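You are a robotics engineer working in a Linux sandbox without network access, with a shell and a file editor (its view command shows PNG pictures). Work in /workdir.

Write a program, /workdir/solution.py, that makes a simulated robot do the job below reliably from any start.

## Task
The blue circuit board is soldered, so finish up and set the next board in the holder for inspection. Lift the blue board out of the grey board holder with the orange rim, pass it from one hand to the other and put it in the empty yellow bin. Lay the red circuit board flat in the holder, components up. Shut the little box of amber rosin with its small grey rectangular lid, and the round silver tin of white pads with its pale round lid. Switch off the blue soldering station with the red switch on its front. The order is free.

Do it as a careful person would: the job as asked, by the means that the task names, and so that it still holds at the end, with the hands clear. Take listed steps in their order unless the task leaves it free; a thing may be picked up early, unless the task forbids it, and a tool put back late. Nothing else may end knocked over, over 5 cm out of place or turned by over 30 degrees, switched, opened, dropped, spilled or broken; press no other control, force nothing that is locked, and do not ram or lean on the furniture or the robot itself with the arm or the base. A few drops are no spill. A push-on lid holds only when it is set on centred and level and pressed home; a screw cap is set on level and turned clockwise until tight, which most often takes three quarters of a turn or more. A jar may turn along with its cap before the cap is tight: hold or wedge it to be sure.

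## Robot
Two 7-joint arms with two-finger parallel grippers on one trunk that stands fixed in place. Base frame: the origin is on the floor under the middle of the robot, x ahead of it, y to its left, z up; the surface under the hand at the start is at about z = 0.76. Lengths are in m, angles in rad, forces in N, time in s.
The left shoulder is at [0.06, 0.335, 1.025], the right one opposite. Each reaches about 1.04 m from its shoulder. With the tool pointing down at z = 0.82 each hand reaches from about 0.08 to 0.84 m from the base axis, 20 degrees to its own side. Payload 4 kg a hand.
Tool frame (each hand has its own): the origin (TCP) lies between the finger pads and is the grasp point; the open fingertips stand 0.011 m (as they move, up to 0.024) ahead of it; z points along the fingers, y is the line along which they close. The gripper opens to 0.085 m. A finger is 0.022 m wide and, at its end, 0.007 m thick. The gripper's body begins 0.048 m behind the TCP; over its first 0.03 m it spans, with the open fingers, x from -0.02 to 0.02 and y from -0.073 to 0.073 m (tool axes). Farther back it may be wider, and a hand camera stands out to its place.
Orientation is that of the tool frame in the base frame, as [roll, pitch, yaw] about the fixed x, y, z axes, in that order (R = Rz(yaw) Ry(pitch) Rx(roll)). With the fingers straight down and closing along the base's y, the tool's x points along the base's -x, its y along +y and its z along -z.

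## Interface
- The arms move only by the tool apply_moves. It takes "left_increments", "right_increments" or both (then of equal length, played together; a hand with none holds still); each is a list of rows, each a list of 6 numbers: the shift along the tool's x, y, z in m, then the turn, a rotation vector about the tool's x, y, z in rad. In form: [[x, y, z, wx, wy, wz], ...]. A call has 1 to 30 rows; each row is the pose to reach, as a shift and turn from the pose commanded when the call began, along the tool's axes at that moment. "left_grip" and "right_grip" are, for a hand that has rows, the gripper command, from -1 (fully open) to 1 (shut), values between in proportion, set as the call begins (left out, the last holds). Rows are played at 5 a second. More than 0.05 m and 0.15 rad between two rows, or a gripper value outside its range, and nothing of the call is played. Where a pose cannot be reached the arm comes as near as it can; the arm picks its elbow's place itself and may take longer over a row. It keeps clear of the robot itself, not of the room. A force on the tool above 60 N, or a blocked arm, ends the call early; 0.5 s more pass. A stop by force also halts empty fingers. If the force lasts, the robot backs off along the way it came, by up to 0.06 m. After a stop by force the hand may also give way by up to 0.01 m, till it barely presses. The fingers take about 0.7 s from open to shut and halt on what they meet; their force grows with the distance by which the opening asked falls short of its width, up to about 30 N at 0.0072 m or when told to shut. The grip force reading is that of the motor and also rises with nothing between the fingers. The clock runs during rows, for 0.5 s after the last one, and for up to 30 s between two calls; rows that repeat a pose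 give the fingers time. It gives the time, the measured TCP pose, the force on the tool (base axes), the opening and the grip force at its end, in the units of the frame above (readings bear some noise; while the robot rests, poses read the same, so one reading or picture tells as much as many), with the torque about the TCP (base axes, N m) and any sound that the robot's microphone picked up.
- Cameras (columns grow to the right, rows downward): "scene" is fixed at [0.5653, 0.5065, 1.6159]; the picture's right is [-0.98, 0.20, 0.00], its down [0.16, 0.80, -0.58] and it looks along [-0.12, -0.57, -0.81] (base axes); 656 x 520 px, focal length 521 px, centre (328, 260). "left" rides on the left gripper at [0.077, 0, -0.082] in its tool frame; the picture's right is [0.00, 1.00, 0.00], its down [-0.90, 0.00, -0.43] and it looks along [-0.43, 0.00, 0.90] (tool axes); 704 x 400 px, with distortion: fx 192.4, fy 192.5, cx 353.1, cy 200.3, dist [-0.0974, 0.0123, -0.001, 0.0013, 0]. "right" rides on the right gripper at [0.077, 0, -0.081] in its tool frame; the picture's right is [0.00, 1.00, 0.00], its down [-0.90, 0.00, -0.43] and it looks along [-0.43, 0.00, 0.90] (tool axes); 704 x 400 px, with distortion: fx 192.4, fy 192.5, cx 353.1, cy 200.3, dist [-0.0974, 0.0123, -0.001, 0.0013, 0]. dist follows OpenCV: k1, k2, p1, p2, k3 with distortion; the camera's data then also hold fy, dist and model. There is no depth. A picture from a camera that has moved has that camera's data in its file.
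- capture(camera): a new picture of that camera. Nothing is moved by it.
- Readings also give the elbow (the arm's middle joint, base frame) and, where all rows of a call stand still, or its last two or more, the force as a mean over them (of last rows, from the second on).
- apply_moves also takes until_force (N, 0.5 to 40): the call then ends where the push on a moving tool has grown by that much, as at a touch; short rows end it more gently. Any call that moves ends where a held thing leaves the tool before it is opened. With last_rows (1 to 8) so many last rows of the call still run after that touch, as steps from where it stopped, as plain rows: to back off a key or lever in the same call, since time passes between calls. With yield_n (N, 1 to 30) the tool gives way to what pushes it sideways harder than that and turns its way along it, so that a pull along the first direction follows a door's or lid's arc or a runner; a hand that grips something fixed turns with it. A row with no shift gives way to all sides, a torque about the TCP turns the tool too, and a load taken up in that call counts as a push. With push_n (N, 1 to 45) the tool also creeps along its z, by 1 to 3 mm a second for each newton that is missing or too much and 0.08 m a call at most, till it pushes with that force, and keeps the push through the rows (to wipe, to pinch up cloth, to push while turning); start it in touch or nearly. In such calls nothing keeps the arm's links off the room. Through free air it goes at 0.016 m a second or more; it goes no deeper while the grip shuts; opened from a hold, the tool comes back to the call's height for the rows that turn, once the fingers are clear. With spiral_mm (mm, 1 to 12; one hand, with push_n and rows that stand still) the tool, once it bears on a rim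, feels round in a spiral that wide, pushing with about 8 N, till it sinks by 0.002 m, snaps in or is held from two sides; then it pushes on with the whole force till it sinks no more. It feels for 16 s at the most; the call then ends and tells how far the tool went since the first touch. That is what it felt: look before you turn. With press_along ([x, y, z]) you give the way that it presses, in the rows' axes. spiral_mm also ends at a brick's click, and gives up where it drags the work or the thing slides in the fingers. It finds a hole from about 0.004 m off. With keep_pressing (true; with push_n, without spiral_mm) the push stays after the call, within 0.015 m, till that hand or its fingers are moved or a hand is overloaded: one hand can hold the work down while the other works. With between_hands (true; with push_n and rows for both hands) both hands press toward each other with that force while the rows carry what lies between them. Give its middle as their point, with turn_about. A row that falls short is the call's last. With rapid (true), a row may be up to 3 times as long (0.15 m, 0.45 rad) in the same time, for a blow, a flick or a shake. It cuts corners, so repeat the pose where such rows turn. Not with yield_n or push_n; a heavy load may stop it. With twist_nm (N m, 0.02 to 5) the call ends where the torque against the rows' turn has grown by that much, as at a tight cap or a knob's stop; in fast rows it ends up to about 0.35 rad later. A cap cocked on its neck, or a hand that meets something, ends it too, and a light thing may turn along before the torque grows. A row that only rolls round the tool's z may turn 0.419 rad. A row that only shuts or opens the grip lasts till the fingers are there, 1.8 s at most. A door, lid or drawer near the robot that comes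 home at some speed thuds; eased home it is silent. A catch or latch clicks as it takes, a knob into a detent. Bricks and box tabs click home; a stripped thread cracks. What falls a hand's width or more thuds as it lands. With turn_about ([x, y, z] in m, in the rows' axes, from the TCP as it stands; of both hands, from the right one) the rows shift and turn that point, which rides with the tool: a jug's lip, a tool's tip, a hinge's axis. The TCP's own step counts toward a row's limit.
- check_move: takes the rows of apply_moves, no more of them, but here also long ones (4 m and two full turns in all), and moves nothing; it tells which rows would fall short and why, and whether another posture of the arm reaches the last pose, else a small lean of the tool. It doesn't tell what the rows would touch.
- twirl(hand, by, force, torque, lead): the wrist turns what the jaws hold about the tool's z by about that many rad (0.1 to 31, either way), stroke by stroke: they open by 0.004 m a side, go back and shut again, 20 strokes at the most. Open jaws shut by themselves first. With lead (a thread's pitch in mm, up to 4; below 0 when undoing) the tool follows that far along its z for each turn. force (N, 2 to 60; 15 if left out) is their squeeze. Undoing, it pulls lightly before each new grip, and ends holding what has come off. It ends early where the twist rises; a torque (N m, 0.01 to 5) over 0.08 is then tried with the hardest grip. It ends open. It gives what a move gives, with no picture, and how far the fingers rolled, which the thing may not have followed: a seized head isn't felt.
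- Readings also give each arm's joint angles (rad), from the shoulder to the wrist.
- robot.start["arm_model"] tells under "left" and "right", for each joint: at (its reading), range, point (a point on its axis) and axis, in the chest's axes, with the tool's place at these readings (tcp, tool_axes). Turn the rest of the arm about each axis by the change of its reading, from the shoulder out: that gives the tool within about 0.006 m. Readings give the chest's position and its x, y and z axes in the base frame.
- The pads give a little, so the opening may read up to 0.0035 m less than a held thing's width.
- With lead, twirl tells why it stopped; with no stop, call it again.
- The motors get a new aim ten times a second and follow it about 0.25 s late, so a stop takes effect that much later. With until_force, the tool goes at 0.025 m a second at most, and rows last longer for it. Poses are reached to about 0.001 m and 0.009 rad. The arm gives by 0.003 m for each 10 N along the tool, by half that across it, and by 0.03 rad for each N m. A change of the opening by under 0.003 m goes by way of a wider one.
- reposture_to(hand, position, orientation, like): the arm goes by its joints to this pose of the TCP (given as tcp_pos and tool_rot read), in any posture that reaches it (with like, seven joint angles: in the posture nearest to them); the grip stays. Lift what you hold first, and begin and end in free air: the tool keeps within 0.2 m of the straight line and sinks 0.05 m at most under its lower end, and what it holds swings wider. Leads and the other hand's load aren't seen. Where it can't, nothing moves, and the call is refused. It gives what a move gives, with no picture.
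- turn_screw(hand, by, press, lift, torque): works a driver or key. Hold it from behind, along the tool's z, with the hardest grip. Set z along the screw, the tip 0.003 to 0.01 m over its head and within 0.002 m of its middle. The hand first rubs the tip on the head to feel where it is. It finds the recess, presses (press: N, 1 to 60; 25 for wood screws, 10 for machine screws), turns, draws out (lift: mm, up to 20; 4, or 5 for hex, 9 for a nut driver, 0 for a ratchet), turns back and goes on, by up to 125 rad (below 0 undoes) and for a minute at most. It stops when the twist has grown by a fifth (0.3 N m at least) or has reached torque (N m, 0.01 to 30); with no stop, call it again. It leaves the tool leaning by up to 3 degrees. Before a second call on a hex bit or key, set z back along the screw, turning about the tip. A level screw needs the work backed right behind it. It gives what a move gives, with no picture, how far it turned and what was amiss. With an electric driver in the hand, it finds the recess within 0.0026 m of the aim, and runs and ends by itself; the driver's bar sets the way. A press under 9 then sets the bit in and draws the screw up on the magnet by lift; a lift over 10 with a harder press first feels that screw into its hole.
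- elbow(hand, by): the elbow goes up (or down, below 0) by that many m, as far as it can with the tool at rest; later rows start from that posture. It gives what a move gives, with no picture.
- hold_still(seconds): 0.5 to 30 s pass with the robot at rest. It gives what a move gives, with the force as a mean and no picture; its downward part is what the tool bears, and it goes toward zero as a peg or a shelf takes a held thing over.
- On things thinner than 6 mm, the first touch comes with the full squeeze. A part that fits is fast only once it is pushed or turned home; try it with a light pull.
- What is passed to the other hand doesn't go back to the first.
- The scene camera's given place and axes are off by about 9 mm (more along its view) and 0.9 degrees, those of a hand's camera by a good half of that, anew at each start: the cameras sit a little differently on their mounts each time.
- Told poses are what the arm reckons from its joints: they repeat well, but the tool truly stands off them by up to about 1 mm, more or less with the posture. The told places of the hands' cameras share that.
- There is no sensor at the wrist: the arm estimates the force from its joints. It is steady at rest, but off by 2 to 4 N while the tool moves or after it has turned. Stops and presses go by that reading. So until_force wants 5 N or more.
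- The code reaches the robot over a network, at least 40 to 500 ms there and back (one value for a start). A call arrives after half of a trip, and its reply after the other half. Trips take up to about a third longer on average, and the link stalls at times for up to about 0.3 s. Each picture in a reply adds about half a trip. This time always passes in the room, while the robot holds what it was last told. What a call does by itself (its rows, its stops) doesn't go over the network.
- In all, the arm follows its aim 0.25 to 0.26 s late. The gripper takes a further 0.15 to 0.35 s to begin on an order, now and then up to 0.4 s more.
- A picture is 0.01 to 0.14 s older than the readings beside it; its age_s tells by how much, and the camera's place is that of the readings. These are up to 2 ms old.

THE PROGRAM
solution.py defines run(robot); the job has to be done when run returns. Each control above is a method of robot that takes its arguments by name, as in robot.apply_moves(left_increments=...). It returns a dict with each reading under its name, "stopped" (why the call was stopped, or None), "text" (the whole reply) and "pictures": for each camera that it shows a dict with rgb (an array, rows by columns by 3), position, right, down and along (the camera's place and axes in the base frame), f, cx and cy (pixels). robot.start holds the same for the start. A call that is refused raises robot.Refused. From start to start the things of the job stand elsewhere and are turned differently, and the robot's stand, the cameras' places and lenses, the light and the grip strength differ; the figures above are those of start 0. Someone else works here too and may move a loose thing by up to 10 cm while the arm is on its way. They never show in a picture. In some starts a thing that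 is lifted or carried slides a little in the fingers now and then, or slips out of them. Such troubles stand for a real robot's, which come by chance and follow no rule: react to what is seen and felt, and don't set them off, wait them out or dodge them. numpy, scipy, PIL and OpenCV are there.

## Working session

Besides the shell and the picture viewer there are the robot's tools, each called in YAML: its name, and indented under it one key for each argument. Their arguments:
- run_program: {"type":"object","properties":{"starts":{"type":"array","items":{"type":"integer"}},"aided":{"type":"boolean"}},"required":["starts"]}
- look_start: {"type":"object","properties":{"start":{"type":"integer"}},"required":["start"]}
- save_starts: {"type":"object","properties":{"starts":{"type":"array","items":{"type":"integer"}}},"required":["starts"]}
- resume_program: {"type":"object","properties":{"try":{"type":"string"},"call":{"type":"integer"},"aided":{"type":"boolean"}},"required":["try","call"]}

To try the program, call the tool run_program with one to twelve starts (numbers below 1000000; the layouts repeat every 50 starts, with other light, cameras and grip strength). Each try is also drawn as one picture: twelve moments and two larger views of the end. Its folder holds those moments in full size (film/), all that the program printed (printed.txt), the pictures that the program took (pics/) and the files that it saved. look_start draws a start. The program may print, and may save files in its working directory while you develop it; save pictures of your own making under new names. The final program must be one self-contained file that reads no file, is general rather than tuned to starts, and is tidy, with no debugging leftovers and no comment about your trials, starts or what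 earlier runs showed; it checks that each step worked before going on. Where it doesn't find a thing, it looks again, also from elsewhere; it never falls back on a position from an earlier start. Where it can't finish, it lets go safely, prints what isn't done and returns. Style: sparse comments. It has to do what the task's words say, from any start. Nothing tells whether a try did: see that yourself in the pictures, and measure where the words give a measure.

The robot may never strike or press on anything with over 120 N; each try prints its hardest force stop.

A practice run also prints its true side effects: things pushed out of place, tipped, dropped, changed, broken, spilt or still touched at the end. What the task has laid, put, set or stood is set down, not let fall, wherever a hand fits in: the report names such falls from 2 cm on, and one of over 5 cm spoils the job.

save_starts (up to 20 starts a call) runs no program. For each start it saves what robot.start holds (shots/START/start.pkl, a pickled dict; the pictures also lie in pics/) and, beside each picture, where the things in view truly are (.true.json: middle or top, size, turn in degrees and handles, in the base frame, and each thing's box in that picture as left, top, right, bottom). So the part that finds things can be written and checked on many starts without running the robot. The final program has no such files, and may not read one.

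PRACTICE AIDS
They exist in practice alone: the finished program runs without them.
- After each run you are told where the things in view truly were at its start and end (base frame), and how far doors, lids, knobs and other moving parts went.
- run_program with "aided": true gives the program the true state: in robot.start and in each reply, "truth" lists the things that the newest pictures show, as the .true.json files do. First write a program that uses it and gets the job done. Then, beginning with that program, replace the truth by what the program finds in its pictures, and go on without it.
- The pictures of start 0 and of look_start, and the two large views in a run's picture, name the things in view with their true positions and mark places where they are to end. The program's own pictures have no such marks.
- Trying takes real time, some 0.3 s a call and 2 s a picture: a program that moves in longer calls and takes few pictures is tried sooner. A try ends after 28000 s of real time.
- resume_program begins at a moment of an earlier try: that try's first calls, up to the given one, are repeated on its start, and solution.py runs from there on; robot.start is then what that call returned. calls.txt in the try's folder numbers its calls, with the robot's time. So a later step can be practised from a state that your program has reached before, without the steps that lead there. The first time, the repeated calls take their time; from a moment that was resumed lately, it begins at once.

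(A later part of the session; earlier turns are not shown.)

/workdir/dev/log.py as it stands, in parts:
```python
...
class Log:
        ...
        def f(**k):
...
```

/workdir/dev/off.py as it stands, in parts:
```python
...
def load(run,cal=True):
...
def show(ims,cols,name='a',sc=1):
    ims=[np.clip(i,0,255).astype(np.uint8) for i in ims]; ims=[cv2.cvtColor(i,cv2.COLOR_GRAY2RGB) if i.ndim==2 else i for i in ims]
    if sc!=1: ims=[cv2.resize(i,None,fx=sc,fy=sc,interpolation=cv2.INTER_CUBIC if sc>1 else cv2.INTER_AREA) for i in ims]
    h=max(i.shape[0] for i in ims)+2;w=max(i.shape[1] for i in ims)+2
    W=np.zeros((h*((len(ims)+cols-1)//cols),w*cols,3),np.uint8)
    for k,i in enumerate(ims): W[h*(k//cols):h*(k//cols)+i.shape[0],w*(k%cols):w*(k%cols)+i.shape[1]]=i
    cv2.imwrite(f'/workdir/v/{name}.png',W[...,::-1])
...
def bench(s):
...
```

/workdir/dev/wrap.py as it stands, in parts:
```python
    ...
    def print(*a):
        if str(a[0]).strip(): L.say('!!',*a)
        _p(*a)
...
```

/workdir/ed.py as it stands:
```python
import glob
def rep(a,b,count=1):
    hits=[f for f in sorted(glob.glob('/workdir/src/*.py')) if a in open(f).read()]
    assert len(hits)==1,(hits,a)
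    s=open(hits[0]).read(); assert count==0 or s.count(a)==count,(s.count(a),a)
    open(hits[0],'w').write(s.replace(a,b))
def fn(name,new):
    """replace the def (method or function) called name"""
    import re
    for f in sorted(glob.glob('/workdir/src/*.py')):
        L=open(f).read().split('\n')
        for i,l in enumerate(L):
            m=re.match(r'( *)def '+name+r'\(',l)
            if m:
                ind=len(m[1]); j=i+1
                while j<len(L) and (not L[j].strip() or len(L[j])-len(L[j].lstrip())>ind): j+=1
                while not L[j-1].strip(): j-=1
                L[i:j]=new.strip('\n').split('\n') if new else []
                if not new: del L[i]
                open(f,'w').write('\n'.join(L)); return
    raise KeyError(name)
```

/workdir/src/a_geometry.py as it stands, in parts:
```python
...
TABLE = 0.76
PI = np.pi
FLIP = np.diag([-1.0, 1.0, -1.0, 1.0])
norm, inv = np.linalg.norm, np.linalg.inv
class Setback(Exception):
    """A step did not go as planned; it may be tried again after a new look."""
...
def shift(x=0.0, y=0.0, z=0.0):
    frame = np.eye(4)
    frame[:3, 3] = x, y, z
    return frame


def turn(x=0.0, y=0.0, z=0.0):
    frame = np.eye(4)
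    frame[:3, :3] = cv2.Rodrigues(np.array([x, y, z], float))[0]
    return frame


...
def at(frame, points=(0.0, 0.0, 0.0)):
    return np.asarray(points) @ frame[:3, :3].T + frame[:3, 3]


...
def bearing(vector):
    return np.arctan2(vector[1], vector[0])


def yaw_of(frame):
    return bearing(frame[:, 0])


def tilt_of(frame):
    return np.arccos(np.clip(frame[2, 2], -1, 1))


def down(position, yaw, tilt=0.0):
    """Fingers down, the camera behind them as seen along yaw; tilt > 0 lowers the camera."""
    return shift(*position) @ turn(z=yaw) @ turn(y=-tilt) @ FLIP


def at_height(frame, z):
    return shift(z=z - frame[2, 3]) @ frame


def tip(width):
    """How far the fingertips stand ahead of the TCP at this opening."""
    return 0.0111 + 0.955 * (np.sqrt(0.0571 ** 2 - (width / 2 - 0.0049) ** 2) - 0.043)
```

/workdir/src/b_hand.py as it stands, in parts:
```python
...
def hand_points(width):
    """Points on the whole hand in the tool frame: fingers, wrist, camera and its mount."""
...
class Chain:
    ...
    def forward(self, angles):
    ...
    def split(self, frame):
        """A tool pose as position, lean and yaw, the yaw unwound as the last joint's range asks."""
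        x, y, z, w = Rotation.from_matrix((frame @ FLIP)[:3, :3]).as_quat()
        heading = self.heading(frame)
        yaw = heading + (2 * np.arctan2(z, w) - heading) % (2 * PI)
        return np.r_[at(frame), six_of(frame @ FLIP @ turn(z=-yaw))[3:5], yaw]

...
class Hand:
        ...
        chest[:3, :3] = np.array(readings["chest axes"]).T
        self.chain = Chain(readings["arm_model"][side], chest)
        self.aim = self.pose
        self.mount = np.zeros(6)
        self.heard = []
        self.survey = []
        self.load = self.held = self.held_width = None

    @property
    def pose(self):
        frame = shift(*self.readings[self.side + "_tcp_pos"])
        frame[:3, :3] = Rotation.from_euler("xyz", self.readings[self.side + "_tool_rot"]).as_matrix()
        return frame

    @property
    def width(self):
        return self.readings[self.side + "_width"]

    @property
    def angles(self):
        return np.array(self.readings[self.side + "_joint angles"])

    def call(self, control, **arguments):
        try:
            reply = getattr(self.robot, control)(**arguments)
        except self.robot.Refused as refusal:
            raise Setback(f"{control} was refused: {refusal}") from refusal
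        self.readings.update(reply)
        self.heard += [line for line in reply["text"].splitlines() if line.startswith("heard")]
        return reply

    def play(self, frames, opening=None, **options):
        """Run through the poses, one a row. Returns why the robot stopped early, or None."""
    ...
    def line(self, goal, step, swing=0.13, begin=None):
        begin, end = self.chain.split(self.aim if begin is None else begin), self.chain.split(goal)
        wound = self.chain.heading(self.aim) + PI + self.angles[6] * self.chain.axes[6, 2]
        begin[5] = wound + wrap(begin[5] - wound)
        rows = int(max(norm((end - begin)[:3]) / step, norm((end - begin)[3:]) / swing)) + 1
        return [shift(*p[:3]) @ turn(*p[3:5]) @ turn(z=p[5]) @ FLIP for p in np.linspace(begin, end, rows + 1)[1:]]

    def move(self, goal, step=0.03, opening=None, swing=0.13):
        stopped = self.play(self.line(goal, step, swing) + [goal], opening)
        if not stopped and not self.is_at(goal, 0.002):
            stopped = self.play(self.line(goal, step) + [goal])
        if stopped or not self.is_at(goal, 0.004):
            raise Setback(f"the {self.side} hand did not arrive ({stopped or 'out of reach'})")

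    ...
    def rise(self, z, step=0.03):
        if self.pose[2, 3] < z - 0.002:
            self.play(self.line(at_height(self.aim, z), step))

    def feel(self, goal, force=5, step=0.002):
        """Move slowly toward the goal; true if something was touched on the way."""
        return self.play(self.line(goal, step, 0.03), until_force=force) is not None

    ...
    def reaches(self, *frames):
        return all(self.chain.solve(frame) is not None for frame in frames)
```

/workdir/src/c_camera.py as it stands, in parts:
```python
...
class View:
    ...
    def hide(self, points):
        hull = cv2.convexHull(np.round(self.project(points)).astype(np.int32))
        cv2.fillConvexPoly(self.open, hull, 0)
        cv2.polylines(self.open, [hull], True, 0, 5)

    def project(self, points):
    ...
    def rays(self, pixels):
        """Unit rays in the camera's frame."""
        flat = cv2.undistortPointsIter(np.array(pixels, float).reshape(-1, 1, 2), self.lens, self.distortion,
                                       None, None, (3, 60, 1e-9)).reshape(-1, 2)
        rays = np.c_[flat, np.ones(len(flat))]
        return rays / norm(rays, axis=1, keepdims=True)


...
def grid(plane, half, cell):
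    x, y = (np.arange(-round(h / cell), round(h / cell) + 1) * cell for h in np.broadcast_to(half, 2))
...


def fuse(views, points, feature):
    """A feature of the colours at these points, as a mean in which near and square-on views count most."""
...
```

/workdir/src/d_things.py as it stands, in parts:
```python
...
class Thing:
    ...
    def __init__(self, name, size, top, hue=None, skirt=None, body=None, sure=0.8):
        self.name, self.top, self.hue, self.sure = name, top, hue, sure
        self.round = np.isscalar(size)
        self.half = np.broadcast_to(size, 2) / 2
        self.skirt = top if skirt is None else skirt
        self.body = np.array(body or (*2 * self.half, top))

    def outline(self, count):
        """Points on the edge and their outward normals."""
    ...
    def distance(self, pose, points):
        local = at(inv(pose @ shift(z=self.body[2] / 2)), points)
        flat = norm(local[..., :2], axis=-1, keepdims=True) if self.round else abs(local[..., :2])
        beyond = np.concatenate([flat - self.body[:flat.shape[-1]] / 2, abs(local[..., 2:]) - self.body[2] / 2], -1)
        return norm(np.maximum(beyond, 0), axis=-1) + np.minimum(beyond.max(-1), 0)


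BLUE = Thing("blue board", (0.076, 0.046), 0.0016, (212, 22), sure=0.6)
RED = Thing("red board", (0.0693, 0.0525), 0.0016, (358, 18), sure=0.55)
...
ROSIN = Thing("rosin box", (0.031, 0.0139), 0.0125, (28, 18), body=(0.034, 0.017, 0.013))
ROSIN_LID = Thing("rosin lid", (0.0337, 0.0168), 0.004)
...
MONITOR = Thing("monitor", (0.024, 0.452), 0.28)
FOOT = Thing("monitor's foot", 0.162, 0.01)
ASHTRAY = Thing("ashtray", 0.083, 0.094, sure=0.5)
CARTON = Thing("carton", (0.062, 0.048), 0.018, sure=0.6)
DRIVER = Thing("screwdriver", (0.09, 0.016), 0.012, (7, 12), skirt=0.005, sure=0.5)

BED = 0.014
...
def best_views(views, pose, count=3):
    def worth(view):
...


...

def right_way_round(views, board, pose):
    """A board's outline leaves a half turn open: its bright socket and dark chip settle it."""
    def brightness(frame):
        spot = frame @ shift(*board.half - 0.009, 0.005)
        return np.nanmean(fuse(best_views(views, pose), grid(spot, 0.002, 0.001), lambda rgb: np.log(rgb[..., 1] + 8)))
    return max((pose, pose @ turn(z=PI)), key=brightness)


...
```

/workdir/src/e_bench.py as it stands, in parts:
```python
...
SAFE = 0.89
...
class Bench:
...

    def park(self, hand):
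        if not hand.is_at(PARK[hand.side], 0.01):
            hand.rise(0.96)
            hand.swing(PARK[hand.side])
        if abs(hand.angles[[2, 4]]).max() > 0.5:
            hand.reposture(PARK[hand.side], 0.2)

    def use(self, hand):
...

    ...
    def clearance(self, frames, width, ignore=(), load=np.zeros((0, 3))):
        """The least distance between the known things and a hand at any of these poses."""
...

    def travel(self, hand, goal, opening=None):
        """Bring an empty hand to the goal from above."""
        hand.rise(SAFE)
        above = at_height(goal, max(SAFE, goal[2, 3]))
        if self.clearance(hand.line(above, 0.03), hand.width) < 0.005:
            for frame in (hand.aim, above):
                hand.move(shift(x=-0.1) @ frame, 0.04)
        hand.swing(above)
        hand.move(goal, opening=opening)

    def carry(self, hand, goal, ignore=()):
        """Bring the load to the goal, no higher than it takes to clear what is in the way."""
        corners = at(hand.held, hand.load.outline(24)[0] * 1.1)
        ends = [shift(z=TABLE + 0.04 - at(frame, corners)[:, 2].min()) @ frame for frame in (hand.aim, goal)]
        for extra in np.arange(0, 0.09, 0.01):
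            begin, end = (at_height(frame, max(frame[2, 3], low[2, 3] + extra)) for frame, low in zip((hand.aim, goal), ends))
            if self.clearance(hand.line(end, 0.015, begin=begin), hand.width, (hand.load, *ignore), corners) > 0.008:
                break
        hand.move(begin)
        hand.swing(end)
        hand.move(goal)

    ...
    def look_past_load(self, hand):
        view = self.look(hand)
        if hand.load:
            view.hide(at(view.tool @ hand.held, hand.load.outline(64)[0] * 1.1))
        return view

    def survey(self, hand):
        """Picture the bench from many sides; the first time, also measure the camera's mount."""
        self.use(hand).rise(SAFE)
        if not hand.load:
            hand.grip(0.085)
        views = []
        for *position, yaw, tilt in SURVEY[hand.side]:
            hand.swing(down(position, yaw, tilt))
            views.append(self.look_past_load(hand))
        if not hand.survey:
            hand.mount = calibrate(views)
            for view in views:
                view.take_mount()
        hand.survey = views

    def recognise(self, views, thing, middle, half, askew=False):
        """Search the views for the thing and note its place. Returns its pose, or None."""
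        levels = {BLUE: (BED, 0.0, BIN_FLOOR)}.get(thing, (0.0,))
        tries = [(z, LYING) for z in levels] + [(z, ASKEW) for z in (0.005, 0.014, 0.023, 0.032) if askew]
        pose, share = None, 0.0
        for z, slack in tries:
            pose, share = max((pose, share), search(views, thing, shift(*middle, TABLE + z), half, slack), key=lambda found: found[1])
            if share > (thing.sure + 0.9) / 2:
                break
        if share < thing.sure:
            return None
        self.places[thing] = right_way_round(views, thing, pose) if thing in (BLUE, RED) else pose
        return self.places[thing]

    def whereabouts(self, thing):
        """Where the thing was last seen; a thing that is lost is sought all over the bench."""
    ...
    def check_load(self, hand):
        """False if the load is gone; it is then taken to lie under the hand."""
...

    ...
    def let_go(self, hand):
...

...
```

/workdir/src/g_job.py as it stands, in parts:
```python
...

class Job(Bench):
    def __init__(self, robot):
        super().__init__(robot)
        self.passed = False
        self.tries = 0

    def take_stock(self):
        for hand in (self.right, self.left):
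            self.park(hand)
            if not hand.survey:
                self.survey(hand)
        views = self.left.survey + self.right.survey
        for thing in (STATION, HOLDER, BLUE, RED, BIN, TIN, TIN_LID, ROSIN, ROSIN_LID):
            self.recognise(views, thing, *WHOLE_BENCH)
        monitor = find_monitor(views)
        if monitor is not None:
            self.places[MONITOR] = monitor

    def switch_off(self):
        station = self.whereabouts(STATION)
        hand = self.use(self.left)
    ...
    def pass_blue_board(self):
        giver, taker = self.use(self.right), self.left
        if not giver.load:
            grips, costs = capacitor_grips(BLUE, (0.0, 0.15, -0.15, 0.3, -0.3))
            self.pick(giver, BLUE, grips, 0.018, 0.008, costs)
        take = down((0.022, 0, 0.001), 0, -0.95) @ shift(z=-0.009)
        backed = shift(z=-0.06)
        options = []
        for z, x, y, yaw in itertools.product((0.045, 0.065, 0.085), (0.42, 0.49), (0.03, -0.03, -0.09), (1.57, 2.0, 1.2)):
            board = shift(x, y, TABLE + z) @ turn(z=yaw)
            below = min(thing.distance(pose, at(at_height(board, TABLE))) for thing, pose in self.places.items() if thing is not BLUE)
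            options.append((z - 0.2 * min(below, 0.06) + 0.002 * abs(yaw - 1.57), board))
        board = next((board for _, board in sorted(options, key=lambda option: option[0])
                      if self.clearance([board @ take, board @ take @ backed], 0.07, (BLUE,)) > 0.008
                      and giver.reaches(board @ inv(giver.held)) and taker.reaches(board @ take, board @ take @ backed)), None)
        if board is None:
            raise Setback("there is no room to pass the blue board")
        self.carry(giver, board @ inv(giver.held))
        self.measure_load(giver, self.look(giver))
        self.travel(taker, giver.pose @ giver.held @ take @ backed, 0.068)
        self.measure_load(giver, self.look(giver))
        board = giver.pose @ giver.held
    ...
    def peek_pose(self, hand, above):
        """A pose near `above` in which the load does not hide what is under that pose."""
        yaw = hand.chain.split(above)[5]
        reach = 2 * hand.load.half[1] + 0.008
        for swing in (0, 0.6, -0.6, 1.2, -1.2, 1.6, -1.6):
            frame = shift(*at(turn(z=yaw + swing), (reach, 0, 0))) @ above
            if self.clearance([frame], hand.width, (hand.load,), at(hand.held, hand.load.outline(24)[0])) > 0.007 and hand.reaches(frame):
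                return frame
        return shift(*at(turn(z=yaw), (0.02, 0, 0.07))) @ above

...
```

```bash
cd /workdir && cp -r src /tmp/src_bak1 && python3 - <<'E'
from ed import *
rep('(0.09, 0.016), 0.012, (7, 12), skirt=0.005, sure=0.5)\n','''(0.084, 0.016), 0.012, (9, 12), skirt=0.007, sure=0.45)
DRIVER_TIP = (0.102, 0.0, 0.008)
DRIVER.hull = np.array([(x, radius * np.cos(a), 0.008 + radius * np.sin(a)) for x in np.linspace(-0.042, 0.102, 13)
                        for radius in [np.interp(x, (0.033, 0.052), (0.009, 0.002))] for a in np.arange(6) * PI / 3])
''')
rep('''        self.body = np.array(body or (*2 * self.half, top))
''','''        self.body = np.array(body or (*2 * self.half, top))
        self.hull = self.outline(32)[0] * 1.1
''')
fn('right_way_round','''def right_way_round(views, thing, pose):
    """An outline leaves a half turn open: a board's pale socket or the screwdriver's shaft settles it."""
    def brightness(frame):
        spot = frame @ (shift(0.07, 0, 0.008) if thing is DRIVER else shift(*thing.half - 0.009, 0.005))
        return np.nanmean(fuse(best_views(views, pose), grid(spot, 0.002, 0.001), lambda rgb: np.log(rgb[..., 1] + 8)))
    return max((pose, pose @ turn(z=PI)), key=brightness)
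''')
rep('if thing in (BLUE, RED) else pose','if thing in (BLUE, RED, DRIVER) else pose')
rep('''    def call(self, control''','''    @property
    def load_points(self):
        return at(self.held, self.load.hull) if self.load else np.zeros((0, 3))

    def call(self, control''')
rep('corners = at(hand.held, hand.load.outline(24)[0] * 1.1)','corners = hand.load_points')
rep('''        if hand.load:
            view.hide(at(view.tool @ hand.held, hand.load.outline(64)[0] * 1.1))
''','''        if hand.load:
            view.hide(at(view.tool, hand.load_points))
        if MONITOR in self.places:
            for y in np.linspace(-0.95, 0.95, 20):
                block = np.array(list(itertools.product((-1, 1), (y - 0.05, y + 0.05), (0, 0.04, 0.1))))
                view.hide(at(self.places[MONITOR], block * (*MONITOR.half, 1)))
''')
rep('        view.hide(at(view.tool @ hand.held, hand.load.outline(64)[0] * 1.1))','        view.hide(at(view.tool, hand.load_points))')
rep('at(hand.held, hand.load.outline(24)[0]))','hand.load_points)')
rep('''        if monitor is not None:
            self.places[MONITOR] = monitor
''','''        if monitor is not None:
            self.places[MONITOR] = monitor
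            self.places[FOOT] = at_height(monitor @ shift(-0.029, 0.027), TABLE)
            self.recognise(views, ASHTRAY, at(monitor, (-0.08, 0, 0))[:2], 0.12)
''')
rep('TIN_LID, ROSIN, ROSIN_LID):','TIN_LID, ROSIN, ROSIN_LID, CARTON, DRIVER):')
rep('class Job(Bench):','class Job(Fetcher):')
rep('''def tip(width):''','''def backed(frame, distance):
    """A leaning tool's pose, drawn back level."""
    return shift(*at(turn(z=bearing(frame[:, 2])), (-distance, 0, 0))) @ frame


def tip(width):''')
rep('''        backed = shift(z=-0.06)
''','''        short = shift(z=-0.06)
''')
rep('@ backed','@ short',0)
fn('rise','')
rep('''    def park(self, hand):''','''    def rise(self, hand, z):
        if hand.pose[2, 3] < z - 0.002:
            if MONITOR in self.places and MONITOR.distance(
                    self.places[MONITOR], at(at_height(hand.aim, z), hand_points(hand.width))).min() < 0.004:
                hand.move(shift(z=0.012) @ backed(hand.aim, 0.06), 0.01)
            hand.play(hand.line(at_height(hand.aim, z), 0.03))

    def park(self, hand):''')
rep('hand.rise(0.96)','self.rise(hand, 0.96)')
rep('''        hand.rise(SAFE)
        above''','''        self.rise(hand, SAFE)
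        above''')
rep('hand.rise(SAFE)','self.rise(hand, SAFE)')
rep('self.use(hand).rise(SAFE)','self.rise(self.use(hand), SAFE)')
E
cat > src/f_fetch.py <<'E'
# ---------------------------------------------------------------- fetching from under the monitor

def slanted(x, z, tilt, width):
    """A hand leaning forward along x, the lower corner of its fingertips at (x, 0, z)."""
    return down((x, 0, z), PI, -tilt) @ shift(0.011, 0, -tip(width))


class Fetcher(Bench):
    """Gets the rosin box out of places where an upright hand cannot work."""

    def __init__(self, robot):
        super().__init__(robot)
        self.driver_home = None

    def monitor_corner(self):
        return at_height(self.places[MONITOR] @ shift(-MONITOR.half[0], MONITOR.half[1]), TABLE)

    def skimming(self, hand, frame):
        """The pose at the height that just clears the bench's small things."""
        lowest = at(frame, np.vstack([hand.load_points, (-0.011, 0, tip(0))]))[:, 2].min()
        return shift(z=TABLE + 0.029 - lowest) @ frame

    def glide(self, hand, goal, ignore=()):
        """Bring a leaning hand to the goal low over the bench, backing out and in as far as it takes."""
        if not hand.load and (tilt_of(hand.aim @ FLIP) < 0.25 or hand.aim[2, 3] > TABLE + 0.08):
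            self.travel(hand, self.skimming(hand, backed(goal, 0.03)))

        def room(frames):
            return self.clearance(frames, hand.width, (hand.load, *ignore), hand.load_points)

        def lane(frame, distance):
            return [frame] + [self.skimming(hand, backed(frame, d)) for d in (min(distance, 0.06), distance)]

        needed = min(0.004, room([hand.aim, goal]) - 0.001)
        for out, back_in in sorted(itertools.product((0, 0.03, 0.06, 0.12, 0.18), repeat=2), key=sum):
            stops = [np.r_[at(frame), hand.chain.split(frame)[5], -tilt_of(frame @ FLIP)]
                     for frame in lane(hand.aim, out) + lane(goal, back_in)[::-1]]
            rows = [down(p[:3], *p[3:]) for a, b in zip(stops, stops[1:])
                    for p in np.linspace(a, b, int(max(norm((b - a)[:3]) / 0.012, norm((b - a)[3:]) / 0.06)) + 2)]
            if room(rows) > needed:
                if hand.play(rows):
                    raise Setback(f"the {hand.side} hand was stopped on its way")
                return hand.move(goal)
        raise Setback("there is no free way over the bench")

    def peer(self, hand):
        """Seek the box from the front, under the monitor, and then round the monitor's left end."""
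        corner, views = self.monitor_corner(), []
        if not hand.load:
            hand.grip(0.018)
        for stands in (((-0.15, -0.05), (-0.14, 0.04)), ((0.02, 0.085), (0.07, 0.085))):
            for stand in stands:
                self.glide(hand, self.skimming(hand, corner @ down((*stand, 0), PI, -1.05)))
                views.append(self.look_past_load(hand))
            box = self.recognise(views, ROSIN, at(corner, (0.03, -0.07, 0))[:2], 0.2)
            if box is not None:
                break
        self.glide(hand, backed(hand.aim, max(0, stand[0] + 0.08)))
        if box is None:
            self.places.pop(ROSIN, None)

    def slanted_grip(self, hand, thing, margin=0.003):
        """The best leaning grip that has room: tool pose, the thing's pose in the tool, opening and width."""
        if thing is DRIVER:
            ways = [(0, 0, 0, -0.025, 1.05, 0.017, 0.03)]
        else:
            ways = [(tilt + 2 * abs(skew) - 30 * x, quarter * PI / 2, skew, x, tilt, width, width + length * abs(np.sin(skew)) + 0.012)
                    for quarter, (width, length) in enumerate([(0.017, 0.034), (0.034, 0.017)] * 2)
                    for skew in np.arange(-0.6, 0.61, 0.1) for x in (0, -0.008) for tilt in np.arange(0.35, 1.0, 0.1)
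                    if width < length or (abs(skew) < 0.25 and x == 0)]
        for _, yaw, skew, x, tilt, width, opening in sorted(ways):
            grip = turn(z=yaw) @ slanted(x, 0.0015, tilt, width)
            frame = self.places[thing] @ turn(z=skew) @ grip
            if frame[0, 2] > -0.3 and self.clearance([frame, backed(frame, 0.015)], opening, (thing, DRIVER)) > margin \
                    and self.clearance([frame], width, (thing, DRIVER)) > margin and hand.reaches(frame):
                return frame, inv(grip), opening, width
        return None

    def scoop(self, hand, thing):
        """Take the thing with a leaning hand, looking at it twice on the way in."""
        for distance in (0.09, 0.05, 0):
            way = self.slanted_grip(hand, thing, 0.001 + 0.02 * distance)
            if way is None:
                raise Setback(f"there is no room to take the {thing.name}")
            frame, held, opening, width = way
            if distance:
                self.glide(hand, self.skimming(hand, backed(frame, distance)))
                hand.grip(opening)
                if self.recognise([self.look_past_load(hand)], thing, at(self.places[thing])[:2], 0.12) is None:
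                    del self.places[thing]
                    raise Setback(f"the {thing.name} is no longer where it was")
        hand.grip(opening)
        self.glide(hand, shift(z=0.005) @ backed(frame, 0.008), (thing,))
        if hand.feel(frame) or abs(hand.grip(0) - width) > 0.004:
            hand.grip(opening)
            raise Setback(f"the fingers missed the {thing.name}")
        hand.load, hand.held, hand.held_width = thing, held, hand.width

    def lay_down(self, hand, pose):
        goal = pose @ inv(hand.held)
        self.glide(hand, shift(z=0.008) @ goal)
        hand.feel(shift(z=-0.001) @ goal, step=0.001)
        if not self.check_load(hand):
            raise Setback("the load has slipped out")
        self.let_go(hand)

    def stroke(self, hand):
        """Tool poses for one sideways sweep of the screwdriver's shaft that brings the box forward."""
        corner, box = self.monitor_corner(), self.places[ROSIN]
        outline = at(box, ROSIN.hull)
        options = []
        for side, yaw, drag, length, over in itertools.product(
                (-1, 1), np.arange(-1.0, 0.7, 0.1), (0.25, 0.5), (0.03, 0.05, 0.07), (0.03, 0.022, 0.015, 0.01)):
            shaft = shift(*at(box)) @ turn(z=yaw_of(corner) + yaw)
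            way = shaft[:3, :3] @ (-np.sin(drag), side * np.cos(drag), 0)
            beside = (side * at(inv(shaft), outline)[:, 1]).max() + 0.002
            left_over = norm(at(inv(corner), at(box) + length * way) - (-0.035, -0.06, 0))
            if FOOT.distance(self.places[FOOT], outline + length * way).min() > 0.008:
                options.append((left_over + 40 * (0.03 - over) ** 2, shaft @ shift(over, -side * beside, 0.004), way, length))
        for _, contact, way, length in sorted(options, key=lambda option: option[0]):
            for slant in (0.16, 0.13):
                touching = contact @ turn(y=slant) @ inv(hand.held @ shift(*DRIVER_TIP))
                begin = shift(*-0.007 * np.sign(way @ contact[:3, 1]) * contact[:3, 1]) @ touching
                end = shift(*length * way) @ touching
                eased = shift(*-0.004 * way) @ end
                frames = [begin @ turn(y=-slant), begin, touching, end, eased, eased @ turn(y=-slant)]
                if self.clearance(frames, hand.width, (DRIVER, ROSIN), hand.load_points) > 0.002 and hand.reaches(begin, end):
                    return frames
        raise Setback("the screwdriver does not reach the rosin box")

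    def rake(self, hand):
        before = self.places[ROSIN]
        hover, *sweep = self.stroke(hand)
        self.glide(hand, hover)
        for frame in sweep:
            hand.move(frame, 0.004, swing=0.03)
        self.peer(hand)
        if ROSIN not in self.places or norm(at(self.places[ROSIN] - before)) < 0.003:
            raise Setback("the rosin box did not follow the screwdriver")

    def borrow_driver(self, hand):
        if not hand.load:
            self.whereabouts(DRIVER)
            self.scoop(self.use(hand), DRIVER)
            if self.driver_home is None:
                self.driver_home = self.places[DRIVER]

    def return_driver(self):
        if self.driver_home is not None:
            self.borrow_driver(self.right)
            self.lay_down(self.right, self.driver_home)
            self.driver_home = None

    def bare_spot(self, hand):
        """A pose for the box on bare bench, with room for an upright hand."""
        points = grid(shift(*at(hand.aim)[:2] - (0.15, 0), TABLE), 0.2, 0.004)
        shade = fuse(hand.survey, points, lambda rgb: np.log(rgb.max(-1) + 20))
        busy = ndimage.maximum_filter(np.nan_to_num(ndimage.morphological_gradient(shade, 3), nan=1.0), 17)
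        points, busy = points[::3, ::3].reshape(-1, 3), busy[::3, ::3].ravel()
        for point in points[np.argsort(np.maximum(busy, 0.3) + norm(points - at(hand.aim), axis=1))]:
            pose = shift(*point) @ turn(z=yaw_of(hand.aim @ hand.held) - bearing(hand.aim[:, 2]))
            upright = [down(point + (0, 0, 0.03), yaw) for yaw in (PI / 2, -PI / 2)]
            if self.clearance([pose @ inv(hand.held), upright[1]], 0.05, (ROSIN,)) > 0.012 and hand.reaches(shift(0.03) @ upright[1]):
                return pose
        raise Setback("there is no free spot for the rosin box")

    def fetch_rosin(self):
        hand = self.use(self.right)
        if not hand.load and self.slanted_grip(hand, ROSIN) is None:
            for _ in range(12):
                self.borrow_driver(hand)
                self.rake(hand)
                if self.slanted_grip(hand, ROSIN, 0.008):
                    break
            self.return_driver()
        if not hand.load:
            self.scoop(hand, ROSIN)
        self.lay_down(hand, self.bare_spot(hand))


E
cat > dev/t9.py <<'E'
exec(open('/workdir/dev/off.py').read())
def bench2(s):
    J=bench(s); J.places[MONITOR]=m=J.o@shift(.804,-.169,.81)@turn(z=-.08)@shift(.012,-.224)
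    J.places[FOOT]=at_height(m @ shift(-0.029, 0.027), TABLE); J.places[ASHTRAY]=J.o@shift(.72,-.361,TABLE)
    J.places[CARTON]=J.o@shift(.699,-.17,TABLE)@turn(z=np.radians(82)); J.places[DRIVER]=J.o@shift(.683,.06,TABLE)@turn(z=np.radians(82))@shift(-.03)
    J.places[RED]=J.places[BLUE]
    return J
if __name__=='__main__':
  for s in (17,24,26,27,31,36,5,12,38,30,9,21,20,25,32):
    J=bench2(s); h=J.right; M=J.monitor_corner(); t=time.time()
    def desc(w): return w and 'head %.0f tilt %.2f open %.0f w %.0f'%(np.degrees(bearing(w[0][:,2])),tilt_of(w[0]@FLIP),w[2]*1000,w[3]*1000)
    w=J.slanted_grip(h,ROSIN); d=J.slanted_grip(h,DRIVER)
    print(s,at(inv(M)@J.places[ROSIN]).round(3)[:2],desc(w),'| driver',d is not None,'%.1fs'%(time.time()-t))
    if not w:
        h.load,h.held=DRIVER,d[1]; h.readings['right_width']=.018
        for k in range(8):
            t=time.time()
            try: f=J.stroke(h)
            except Setback as e: print('   ',e); break
            tp=at(f[2]@h.held,DRIVER_TIP); ax=(f[0]@h.held)[:3,0]; over=(tp-at(J.places[ROSIN]))@ax
            J.places[ROSIN]=shift(*at(f[3]-f[2]))@J.places[ROSIN]; w=J.slanted_grip(h,ROSIN,.008)
            print('    yaw %.0f over %.0f slant %.2f ->'%(np.degrees(bearing(ax)+.08),over*1000,1.05-tilt_of(f[2]@FLIP)),at(inv(M)@J.places[ROSIN]).round(3)[:2],desc(w),'%.1fs'%(time.time()-t))
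            if w: break
E
python3 dev/t9.py
```

```text
17 [ 0.004 -0.038] head -9 tilt 0.95 open 46 w 34 | driver True 0.1s
24 [ 0.013 -0.003] head 4 tilt 0.95 open 36 w 17 | driver True 0.3s
26 [ 0.016 -0.071] head -17 tilt 0.95 open 39 w 17 | driver True 0.3s
27 [-0.009 -0.003] head 3 tilt 0.85 open 29 w 17 | driver True 0.1s
31 [-0.024 -0.04 ] head -35 tilt 0.75 open 46 w 34 | driver True 0.1s
36 [-0.023 -0.006] head -2 tilt 0.75 open 29 w 17 | driver True 0.1s
5 [ 0.073 -0.065] None | driver True 0.4s
    yaw -34 over 20 slant 0.13 -> [ 0.029 -0.088] None 1.7s
    yaw -11 over 27 slant 0.16 -> [ 0.02  -0.059] None 1.4s
    yaw 6 over 20 slant 0.16 -> [ 0.003 -0.035] head 18 tilt 0.95 open 39 w 17 2.3s
12 [ 0.065 -0.059] None | driver True 0.5s
    yaw -52 over 27 slant 0.16 -> [-0.004 -0.071] head 1 tilt 0.95 open 49 w 34 0.4s
38 [ 0.071 -0.023] None | driver True 0.8s
    yaw -34 over 27 slant 0.16 -> [ 0.009 -0.055] None 0.7s
    yaw 11 over 28 slant 0.13 -> [-0.011 -0.032] head 13 tilt 0.85 open 46 w 34 1.2s
30 [ 0.105 -0.116] None | driver True 2.4s
    yaw -23 over 9 slant 0.13 -> [ 0.098 -0.046] None 3.3s
    yaw -29 over 20 slant 0.16 -> [ 0.04  -0.084] None 1.3s
    yaw -40 over 27 slant 0.16 -> [ 0.012 -0.095] None 1.3s
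    the screwdriver does not reach the rosin box
9 [ 0.107 -0.173] None | driver True 3.3s
    the screwdriver does not reach the rosin box
21 [ 0.101 -0.183] None | driver True 0.9s
    the screwdriver does not reach the rosin box
20 [-0.114  0.09 ] head 5 tilt 0.35 open 29 w 17 | driver True 0.0s
25 [-0.112  0.048] head -91 tilt 0.35 open 46 w 34 | driver False 0.0s
32 [-0.178 -0.189] head -12 tilt 0.35 open 29 w 17 | driver True 0.0s
```

```bash
cd /workdir && cat > dev/t10.py <<'E'
__name__='x'; exec(open('/workdir/dev/t9.py').read())
P=hand_points(.018)
for s in (9,21,30):
  J=bench2(s); M=J.monitor_corner(); box=J.places[ROSIN]; outline=at(box,ROSIN.hull)
  print(s,'box yaw',np.degrees(yaw_of(box)))
  for tilt,gx,rolls in ((1.05,-.025,(0,)),(1.2,-.025,(0,)),(1.05,-.025,(-.3,-.6)),(1.2,-.025,(-.3,-.6)),(1.2,-.03,(-.3,-.6))):
    held=inv(slanted(gx,.0015,tilt,.017)); best=None
    for over in np.arange(.04,-.02,-.002):
      for yaw,roll,slant,z in itertools.product(np.arange(-.7,0,.05),rolls,(.07,.1,.13,.16),(.004,.007)):
        shaft=shift(*at(box))@turn(z=yaw-.08); beside=at(inv(shaft),outline)[:,1].max()+.002
        f=shaft@shift(over,-beside-.005,z)@turn(y=slant)@turn(x=roll)@inv(held@shift(*DRIVER_TIP)); f2=shift(*.005*shaft[:3,1])@f
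        Q=np.vstack([P,at(held,DRIVER.hull)]); p=np.vstack([at(f,Q),at(f2,Q)])
        if MONITOR.distance(J.places[MONITOR],p).min()<.002: continue
        c=[t.distance(J.places[t],p) for t in (MONITOR,ASHTRAY,FOOT)]
        if min(x.min() for x in c)>.002: best=('over %.0f yaw %.2f roll %.1f slant %.2f z %.3f'%(over*1000,yaw,roll,slant,z),[(round(x.min()*1000),(Q[x.argmin()%len(Q)]*1000).round().tolist()) for x in c]); break
      if best: break
    print('  ',tilt,gx,best)
E
python3 dev/t10.py
```

```text
9 box yaw -97.0
   1.05 -0.025 None
   1.2 -0.025 None
   1.05 -0.025 None
   1.2 -0.025 None
   1.2 -0.03 None
21 box yaw -25.999999999999996
   1.05 -0.025 None
   1.2 -0.025 None
   1.05 -0.025 None
   1.2 -0.025 None
   1.2 -0.03 None
30 box yaw 59.00000000000001
   1.05 -0.025 ('over 26 yaw -0.40 roll 0.0 slant 0.07 z 0.004', [(3, [14.0, -36.0, -21.0]), (17, [20.0, 65.0, -50.0]), (5, [-11.0, 18.0, 18.0])])
   1.2 -0.025 ('over 36 yaw -0.40 roll 0.0 slant 0.07 z 0.004', [(2, [14.0, -36.0, -21.0]), (17, [20.0, 65.0, -50.0]), (2, [-11.0, 18.0, 18.0])])
   1.05 -0.025 ('over 28 yaw -0.30 roll -0.3 slant 0.07 z 0.007', [(2, [85.0, -18.0, -68.0]), (15, [-20.0, 65.0, -50.0]), (2, [-11.0, 9.0, 24.0])])
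   1.2 -0.025 ('over 40 yaw -0.40 roll -0.3 slant 0.07 z 0.004', [(2, [85.0, -18.0, -68.0]), (27, [-20.0, 65.0, -50.0]), (2, [-11.0, 16.0, 24.0])])
   1.2 -0.03 ('over 40 yaw -0.45 roll -0.3 slant 0.07 z 0.004', [(2, [85.0, -18.0, -68.0]), (39, [-20.0, 65.0, -50.0]), (8, [-11.0, 16.0, 24.0])])
```

```bash
cd /workdir && cat > dev/t6.py <<'E'
__name__='x'; exec(open('/workdir/dev/t9.py').read())
V=load('runs/017_start21'); J=bench2(21); M=J.monitor_corner()
g=lambda im:255*(np.clip(np.nan_to_num(im),0,255)/255)**.5
ims=[]
for i,z in ((17,.010),(5,.010),(2,.010)):
    P=grid(M@shift(0,-.13,z),(.15,.12),.0005)
    im=g(np.dstack([fuse([V[i]],P,lambda r:r[...,k]) for k in range(3)])[::-1,::-1]).copy()
    for a in np.arange(0,2*PI,.08):
        u,v=-.0172+.081*np.cos(a),-.225+.107*np.sin(a)
        cv2.circle(im,(int(240-(v+.13)/.0005),int(300-u/.0005)),1,(0,255,0),-1)
    ims.append(im)
for i in (21,22):
    im=g(V[i].rgb).copy()
    for a in np.arange(0,2*PI,.15):
        for z in (0,.01):
            p=V[i].project(at(M,(-.0172+.081*np.cos(a),-.225+.107*np.sin(a),z))); 
            if 0<p[0]<700 and 0<p[1]<400: im[int(round(p[1])),int(round(p[0]))]=(0,255,0)
    ims.append(cv2.resize(im[300:0:-1,240:0:-1],None,fx=2,fy=2))
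show(ims,3,'a')
v=V[18]; r=v.rays([(350,92)])@v.frame[:3,:3].T; print(at(inv(M),at(v.frame)+r*(TABLE-v.frame[2,3])/r[:,2:]))
E
python3 dev/t6.py
```

```text
[[0.30391488 0.09294094 0.        ]]
```

View /workdir/v/a.png

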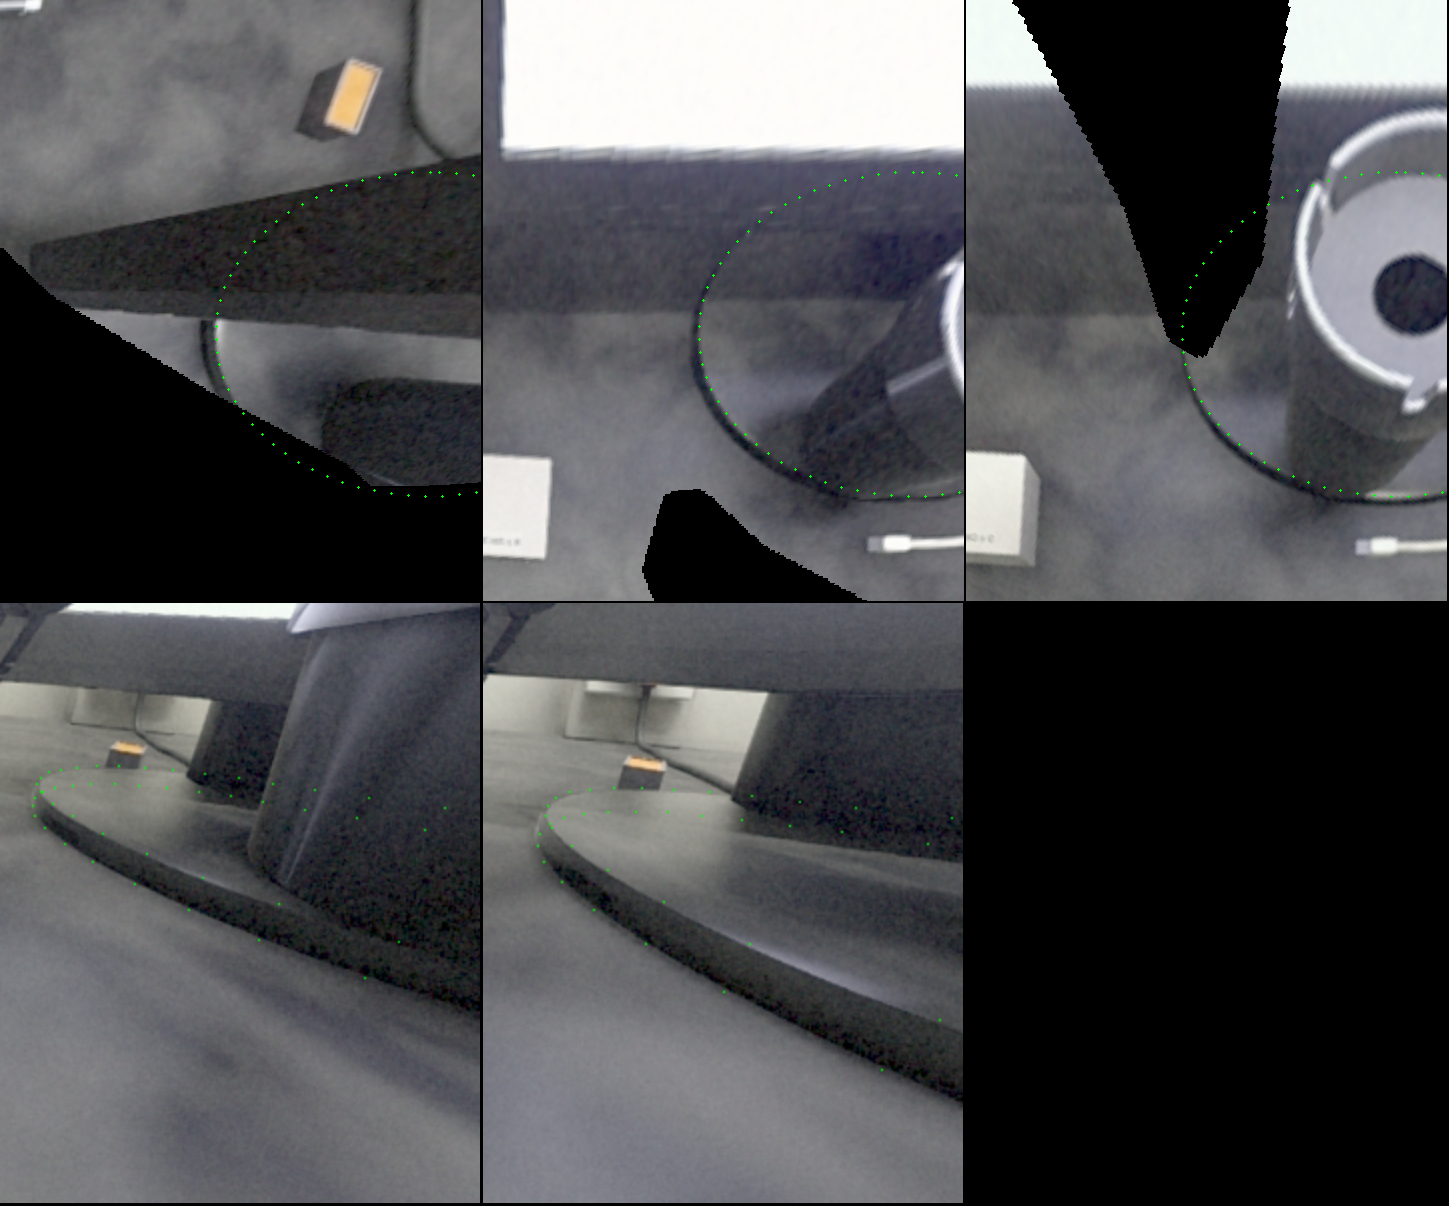

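```bash
cd /workdir && python3 - <<'E'
from ed import *
rep('''        flat = norm(local[..., :2], axis=-1, keepdims=True) if self.round else abs(local[..., :2])
        beyond = np.concatenate([flat - self.body[:flat.shape[-1]] / 2, abs(local[..., 2:]) - self.body[2] / 2], -1)
''','''        beyond = abs(local) - self.body / 2
        if self.round:
            beyond = np.stack([(norm(local[..., :2] / self.body[:2], axis=-1) - 0.5) * self.body[0], beyond[..., 2]], -1)
''')
rep('0.162, 0.01)','0.162, 0.01, body=(0.162, 0.214, 0.01))')
rep('shift(-0.029, 0.027)','shift(-0.029)')
E
sed -i 's/shift(-0.029, 0.027)/shift(-0.029)/' dev/t9.py
python3 - <<'E'
s=open('/workdir/dev/t10.py').read()
s=s.replace("(.07,.1,.13,.16),(.004,.007)","(.07,.1,.13,.16,.19,.22),(.0105-max(over,0)*.17,)").replace("for s in (9,21,30)","for s in (9,21)").replace("(-.3,-.6)","(-.2,-.4,-.6,-.8)").replace("min(x.min() for x in c)>.002","min(c[0].min(),c[1].min(),c[2].min()+.001)>.002")
open('/workdir/dev/t10.py','w').write(s)
E
python3 dev/t10.py
```

```text
9 box yaw -97.0
   1.05 -0.025 ('over -4 yaw -0.55 roll 0.0 slant 0.13 z 0.011', [(4, [11.0, -20.0, 11.0]), (2, [20.0, 65.0, -50.0]), (2, [15.0, 4.0, 73.0])])
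   1.2 -0.025 ('over 4 yaw -0.55 roll 0.0 slant 0.13 z 0.010', [(3, [11.0, -22.0, 4.0]), (4, [20.0, 65.0, -50.0]), (1, [8.0, 4.0, 76.0])])
   1.05 -0.025 ('over -0 yaw -0.50 roll -0.2 slant 0.16 z 0.011', [(2, [105.0, -18.0, -85.0]), (3, [18.0, 55.0, -40.0]), (4, [15.0, -5.0, 73.0])])
   1.2 -0.025 ('over 12 yaw -0.50 roll -0.4 slant 0.16 z 0.008', [(2, [11.0, 18.0, 18.0]), (5, [-18.0, 55.0, -40.0]), (1, [8.0, -5.0, 76.0])])
   1.2 -0.03 ('over 12 yaw -0.50 roll -0.4 slant 0.16 z 0.008', [(3, [11.0, 16.0, 24.0]), (8, [-18.0, 55.0, -40.0]), (1, [10.0, -5.0, 81.0])])
21 box yaw -25.999999999999996
   1.05 -0.025 ('over -2 yaw -0.60 roll 0.0 slant 0.13 z 0.011', [(2, [11.0, -22.0, 4.0]), (7, [20.0, 65.0, -50.0]), (2, [15.0, 4.0, 73.0])])
   1.2 -0.025 ('over 4 yaw -0.55 roll 0.0 slant 0.13 z 0.010', [(4, [11.0, -20.0, 11.0]), (2, [18.0, 55.0, -40.0]), (1, [8.0, 4.0, 76.0])])
   1.05 -0.025 ('over 2 yaw -0.55 roll -0.2 slant 0.13 z 0.010', [(2, [105.0, -18.0, -85.0]), (6, [18.0, 55.0, -40.0]), (1, [15.0, -5.0, 73.0])])
   1.2 -0.025 ('over 12 yaw -0.50 roll -0.4 slant 0.16 z 0.008', [(3, [11.0, 9.0, 18.0]), (3, [-18.0, 55.0, -40.0]), (1, [8.0, -5.0, 76.0])])
   1.2 -0.03 ('over 12 yaw -0.55 roll -0.2 slant 0.16 z 0.008', [(3, [11.0, -22.0, 4.0]), (6, [18.0, 55.0, -40.0]), (2, [10.0, -5.0, 81.0])])
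```

```bash
cd /workdir && python3 - <<'E'
from ed import *
fn('down','''def down(position, yaw, tilt=0.0, roll=0.0):
    """Fingers down, the camera behind them as seen along yaw; tilt > 0 lowers the camera."""
    return shift(*position) @ turn(z=yaw) @ turn(x=roll) @ turn(y=-tilt) @ FLIP
''')
fn('glide','''    def glide(self, hand, goal, ignore=()):
        """Bring a leaning hand to the goal low over the bench, backing out and in as far as it takes."""
        if not hand.load and (tilt_of(hand.aim @ FLIP) < 0.25 or hand.aim[2, 3] > TABLE + 0.08):
            self.travel(hand, self.skimming(hand, backed(goal, 0.03)))

        def room(frames):
            return self.clearance(frames, hand.width, (hand.load, *ignore), hand.load_points)

        def lane(end, distance):
            for frame in [end] + [self.skimming(hand, backed(end, d)) for d in (min(distance, 0.06), distance)]:
                yaw, roll, pitch = Rotation.from_matrix((frame @ FLIP)[:3, :3]).as_euler("ZXY")
                yield np.r_[at(frame), yaw % (2 * PI), -pitch, roll]

        needed = min(0.004, room([hand.aim, goal]) - 0.001)
        for out, back_in in sorted(itertools.product((0, 0.03, 0.06, 0.12, 0.18), repeat=2), key=sum):
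            stops = list(lane(hand.aim, out)) + list(lane(goal, back_in))[::-1]
            rows = [down(p[:3], *p[3:]) for a, b in zip(stops, stops[1:])
                    for p in np.linspace(a, b, int(max(norm((b - a)[:3]) / 0.012, norm((b - a)[3:]) / 0.06)) + 2)]
            if room(rows) > needed:
                if hand.play(rows):
                    raise Setback(f"the {hand.side} hand was stopped on its way")
                return hand.move(goal)
        raise Setback("there is no free way over the bench")
''')
fn('stroke','''    def stroke(self, hand):
        """Tool poses for one sideways sweep of the screwdriver's shaft that brings the box forward."""
        corner, box = self.monitor_corner(), self.places[ROSIN]
        outline, from_tip = at(box, ROSIN.hull), inv(hand.held @ shift(*DRIVER_TIP))

        def has_room(*frames):
            return self.clearance(frames, hand.width, (DRIVER, ROSIN), hand.load_points) > 0.0015

        def options():
            for side, yaw in itertools.product((-1, 1), np.arange(-1.0, 0.7, 0.05)):
                shaft = shift(*at(box)) @ turn(z=yaw_of(corner) + yaw)
                beside = -(side * at(inv(shaft), outline)[:, 1]).min() + 0.006
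                for over, roll, (height, slant) in itertools.product(
                        (0.03, 0.022, 0.015, 0.01, 0.005), (0, -0.35), ((0.008, 0.15), (0.008, 0.1), (0.0105, 0.165))):
                    point = shaft @ shift(over, -side * beside, height - over * slant)
                    begin = point @ turn(y=slant) @ turn(x=roll) @ from_tip
                    if has_room(begin):
                        hover = point @ shift(-0.03, 0, 0.13 * slant) @ turn(x=roll) @ from_tip
                        for drag, length in itertools.product((0.25, 0.5), (0.03, 0.05, 0.07)):
                            way = shaft[:3, :3] @ (-np.sin(drag), side * np.cos(drag), 0) * min(length, 0.02 + 2 * over)
                            cramped = max(0, 0.035 - FOOT.distance(self.places[FOOT], outline + way).min())
                            to_go = norm(at(inv(corner), at(box) + way) - (-0.035, -0.04, 0))
                            end = shift(*way + 0.004 * side * shaft[:3, 1]) @ begin
                            yield to_go + 1.5 * cramped - 0.5 * over, [hover, begin, end, shift(*way) @ begin, shift(*way) @ hover]
                        break

        for _, frames in sorted(options(), key=lambda option: option[0]):
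            if has_room(*frames) and hand.reaches(*frames):
                return frames
        raise Setback("the screwdriver does not reach the rosin box")
''')
rep('ways = [(0, 0, 0, -0.025, 1.05, 0.017, 0.03)]','ways = [(-tilt, 0, 0, -0.026, tilt, 0.017, 0.03) for tilt in (1.2, 1.1, 1.0)]')
rep('corner @ down((*stand, 0), PI, -1.05)','corner @ down((*stand, 0), PI, -1.1)')
s=open('/workdir/dev/t9.py').read()
s=s.replace("f[2]","f[1]").replace("1.05-tilt_of(f[1]@FLIP)","-(f[1]@h.held)[2,0]").replace("(17,24,26,27,31,36,5,12,38,30,9,21,20,25,32)","(5,12,38,30,9,21)")
s=s.replace("            tp=at","            dry(J,h,f)\n            tp=at")
s=s.replace("if __name__","""def dry(J,h,f):
    M=J.monitor_corner()
    def play(rows,*a,**k): h.aim=rows[-1]
    h.play=play; h.move=lambda g,*a,**k:play([g])
    st=lambda *p:J.skimming(h,M@down((*p,0),PI,-1.1))
    h.aim=J.places[DRIVER]@inv(h.held); J.glide(h,f[0]); h.aim=f[-1]
    for p in ((-0.15, -0.05), (-0.14, 0.04),(0.02, 0.085), (0.07, 0.085),(-.08,.085)): J.glide(h,st(*p)); assert h.reaches(h.aim),p
    J.glide(h,f[0]); J.glide(h,shift(z=.008)@J.places[DRIVER]@inv(h.held))
if __name__""")
open('/workdir/dev/t9.py','w').write(s)
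E
python3 dev/t9.py
```

```text
5 [ 0.073 -0.065] None | driver True 0.5sTraceback (most recent call last):
  File "/workdir/dev/t9.py", line 28, in <module>
    dry(J,h,f)
    ~~~^^^^^^^
  File "/workdir/dev/t9.py", line 13, in dry
    h.aim=J.places[DRIVER]@inv(h.held); J.glide(h,f[0]); h.aim=f[-1]
                                        ~~~~~~~^^^^^^^^
  File "/workdir/src/f_fetch.py", line 45, in glide
    raise Setback("there is no free way over the bench")
Setback: there is no free way over the bench
```

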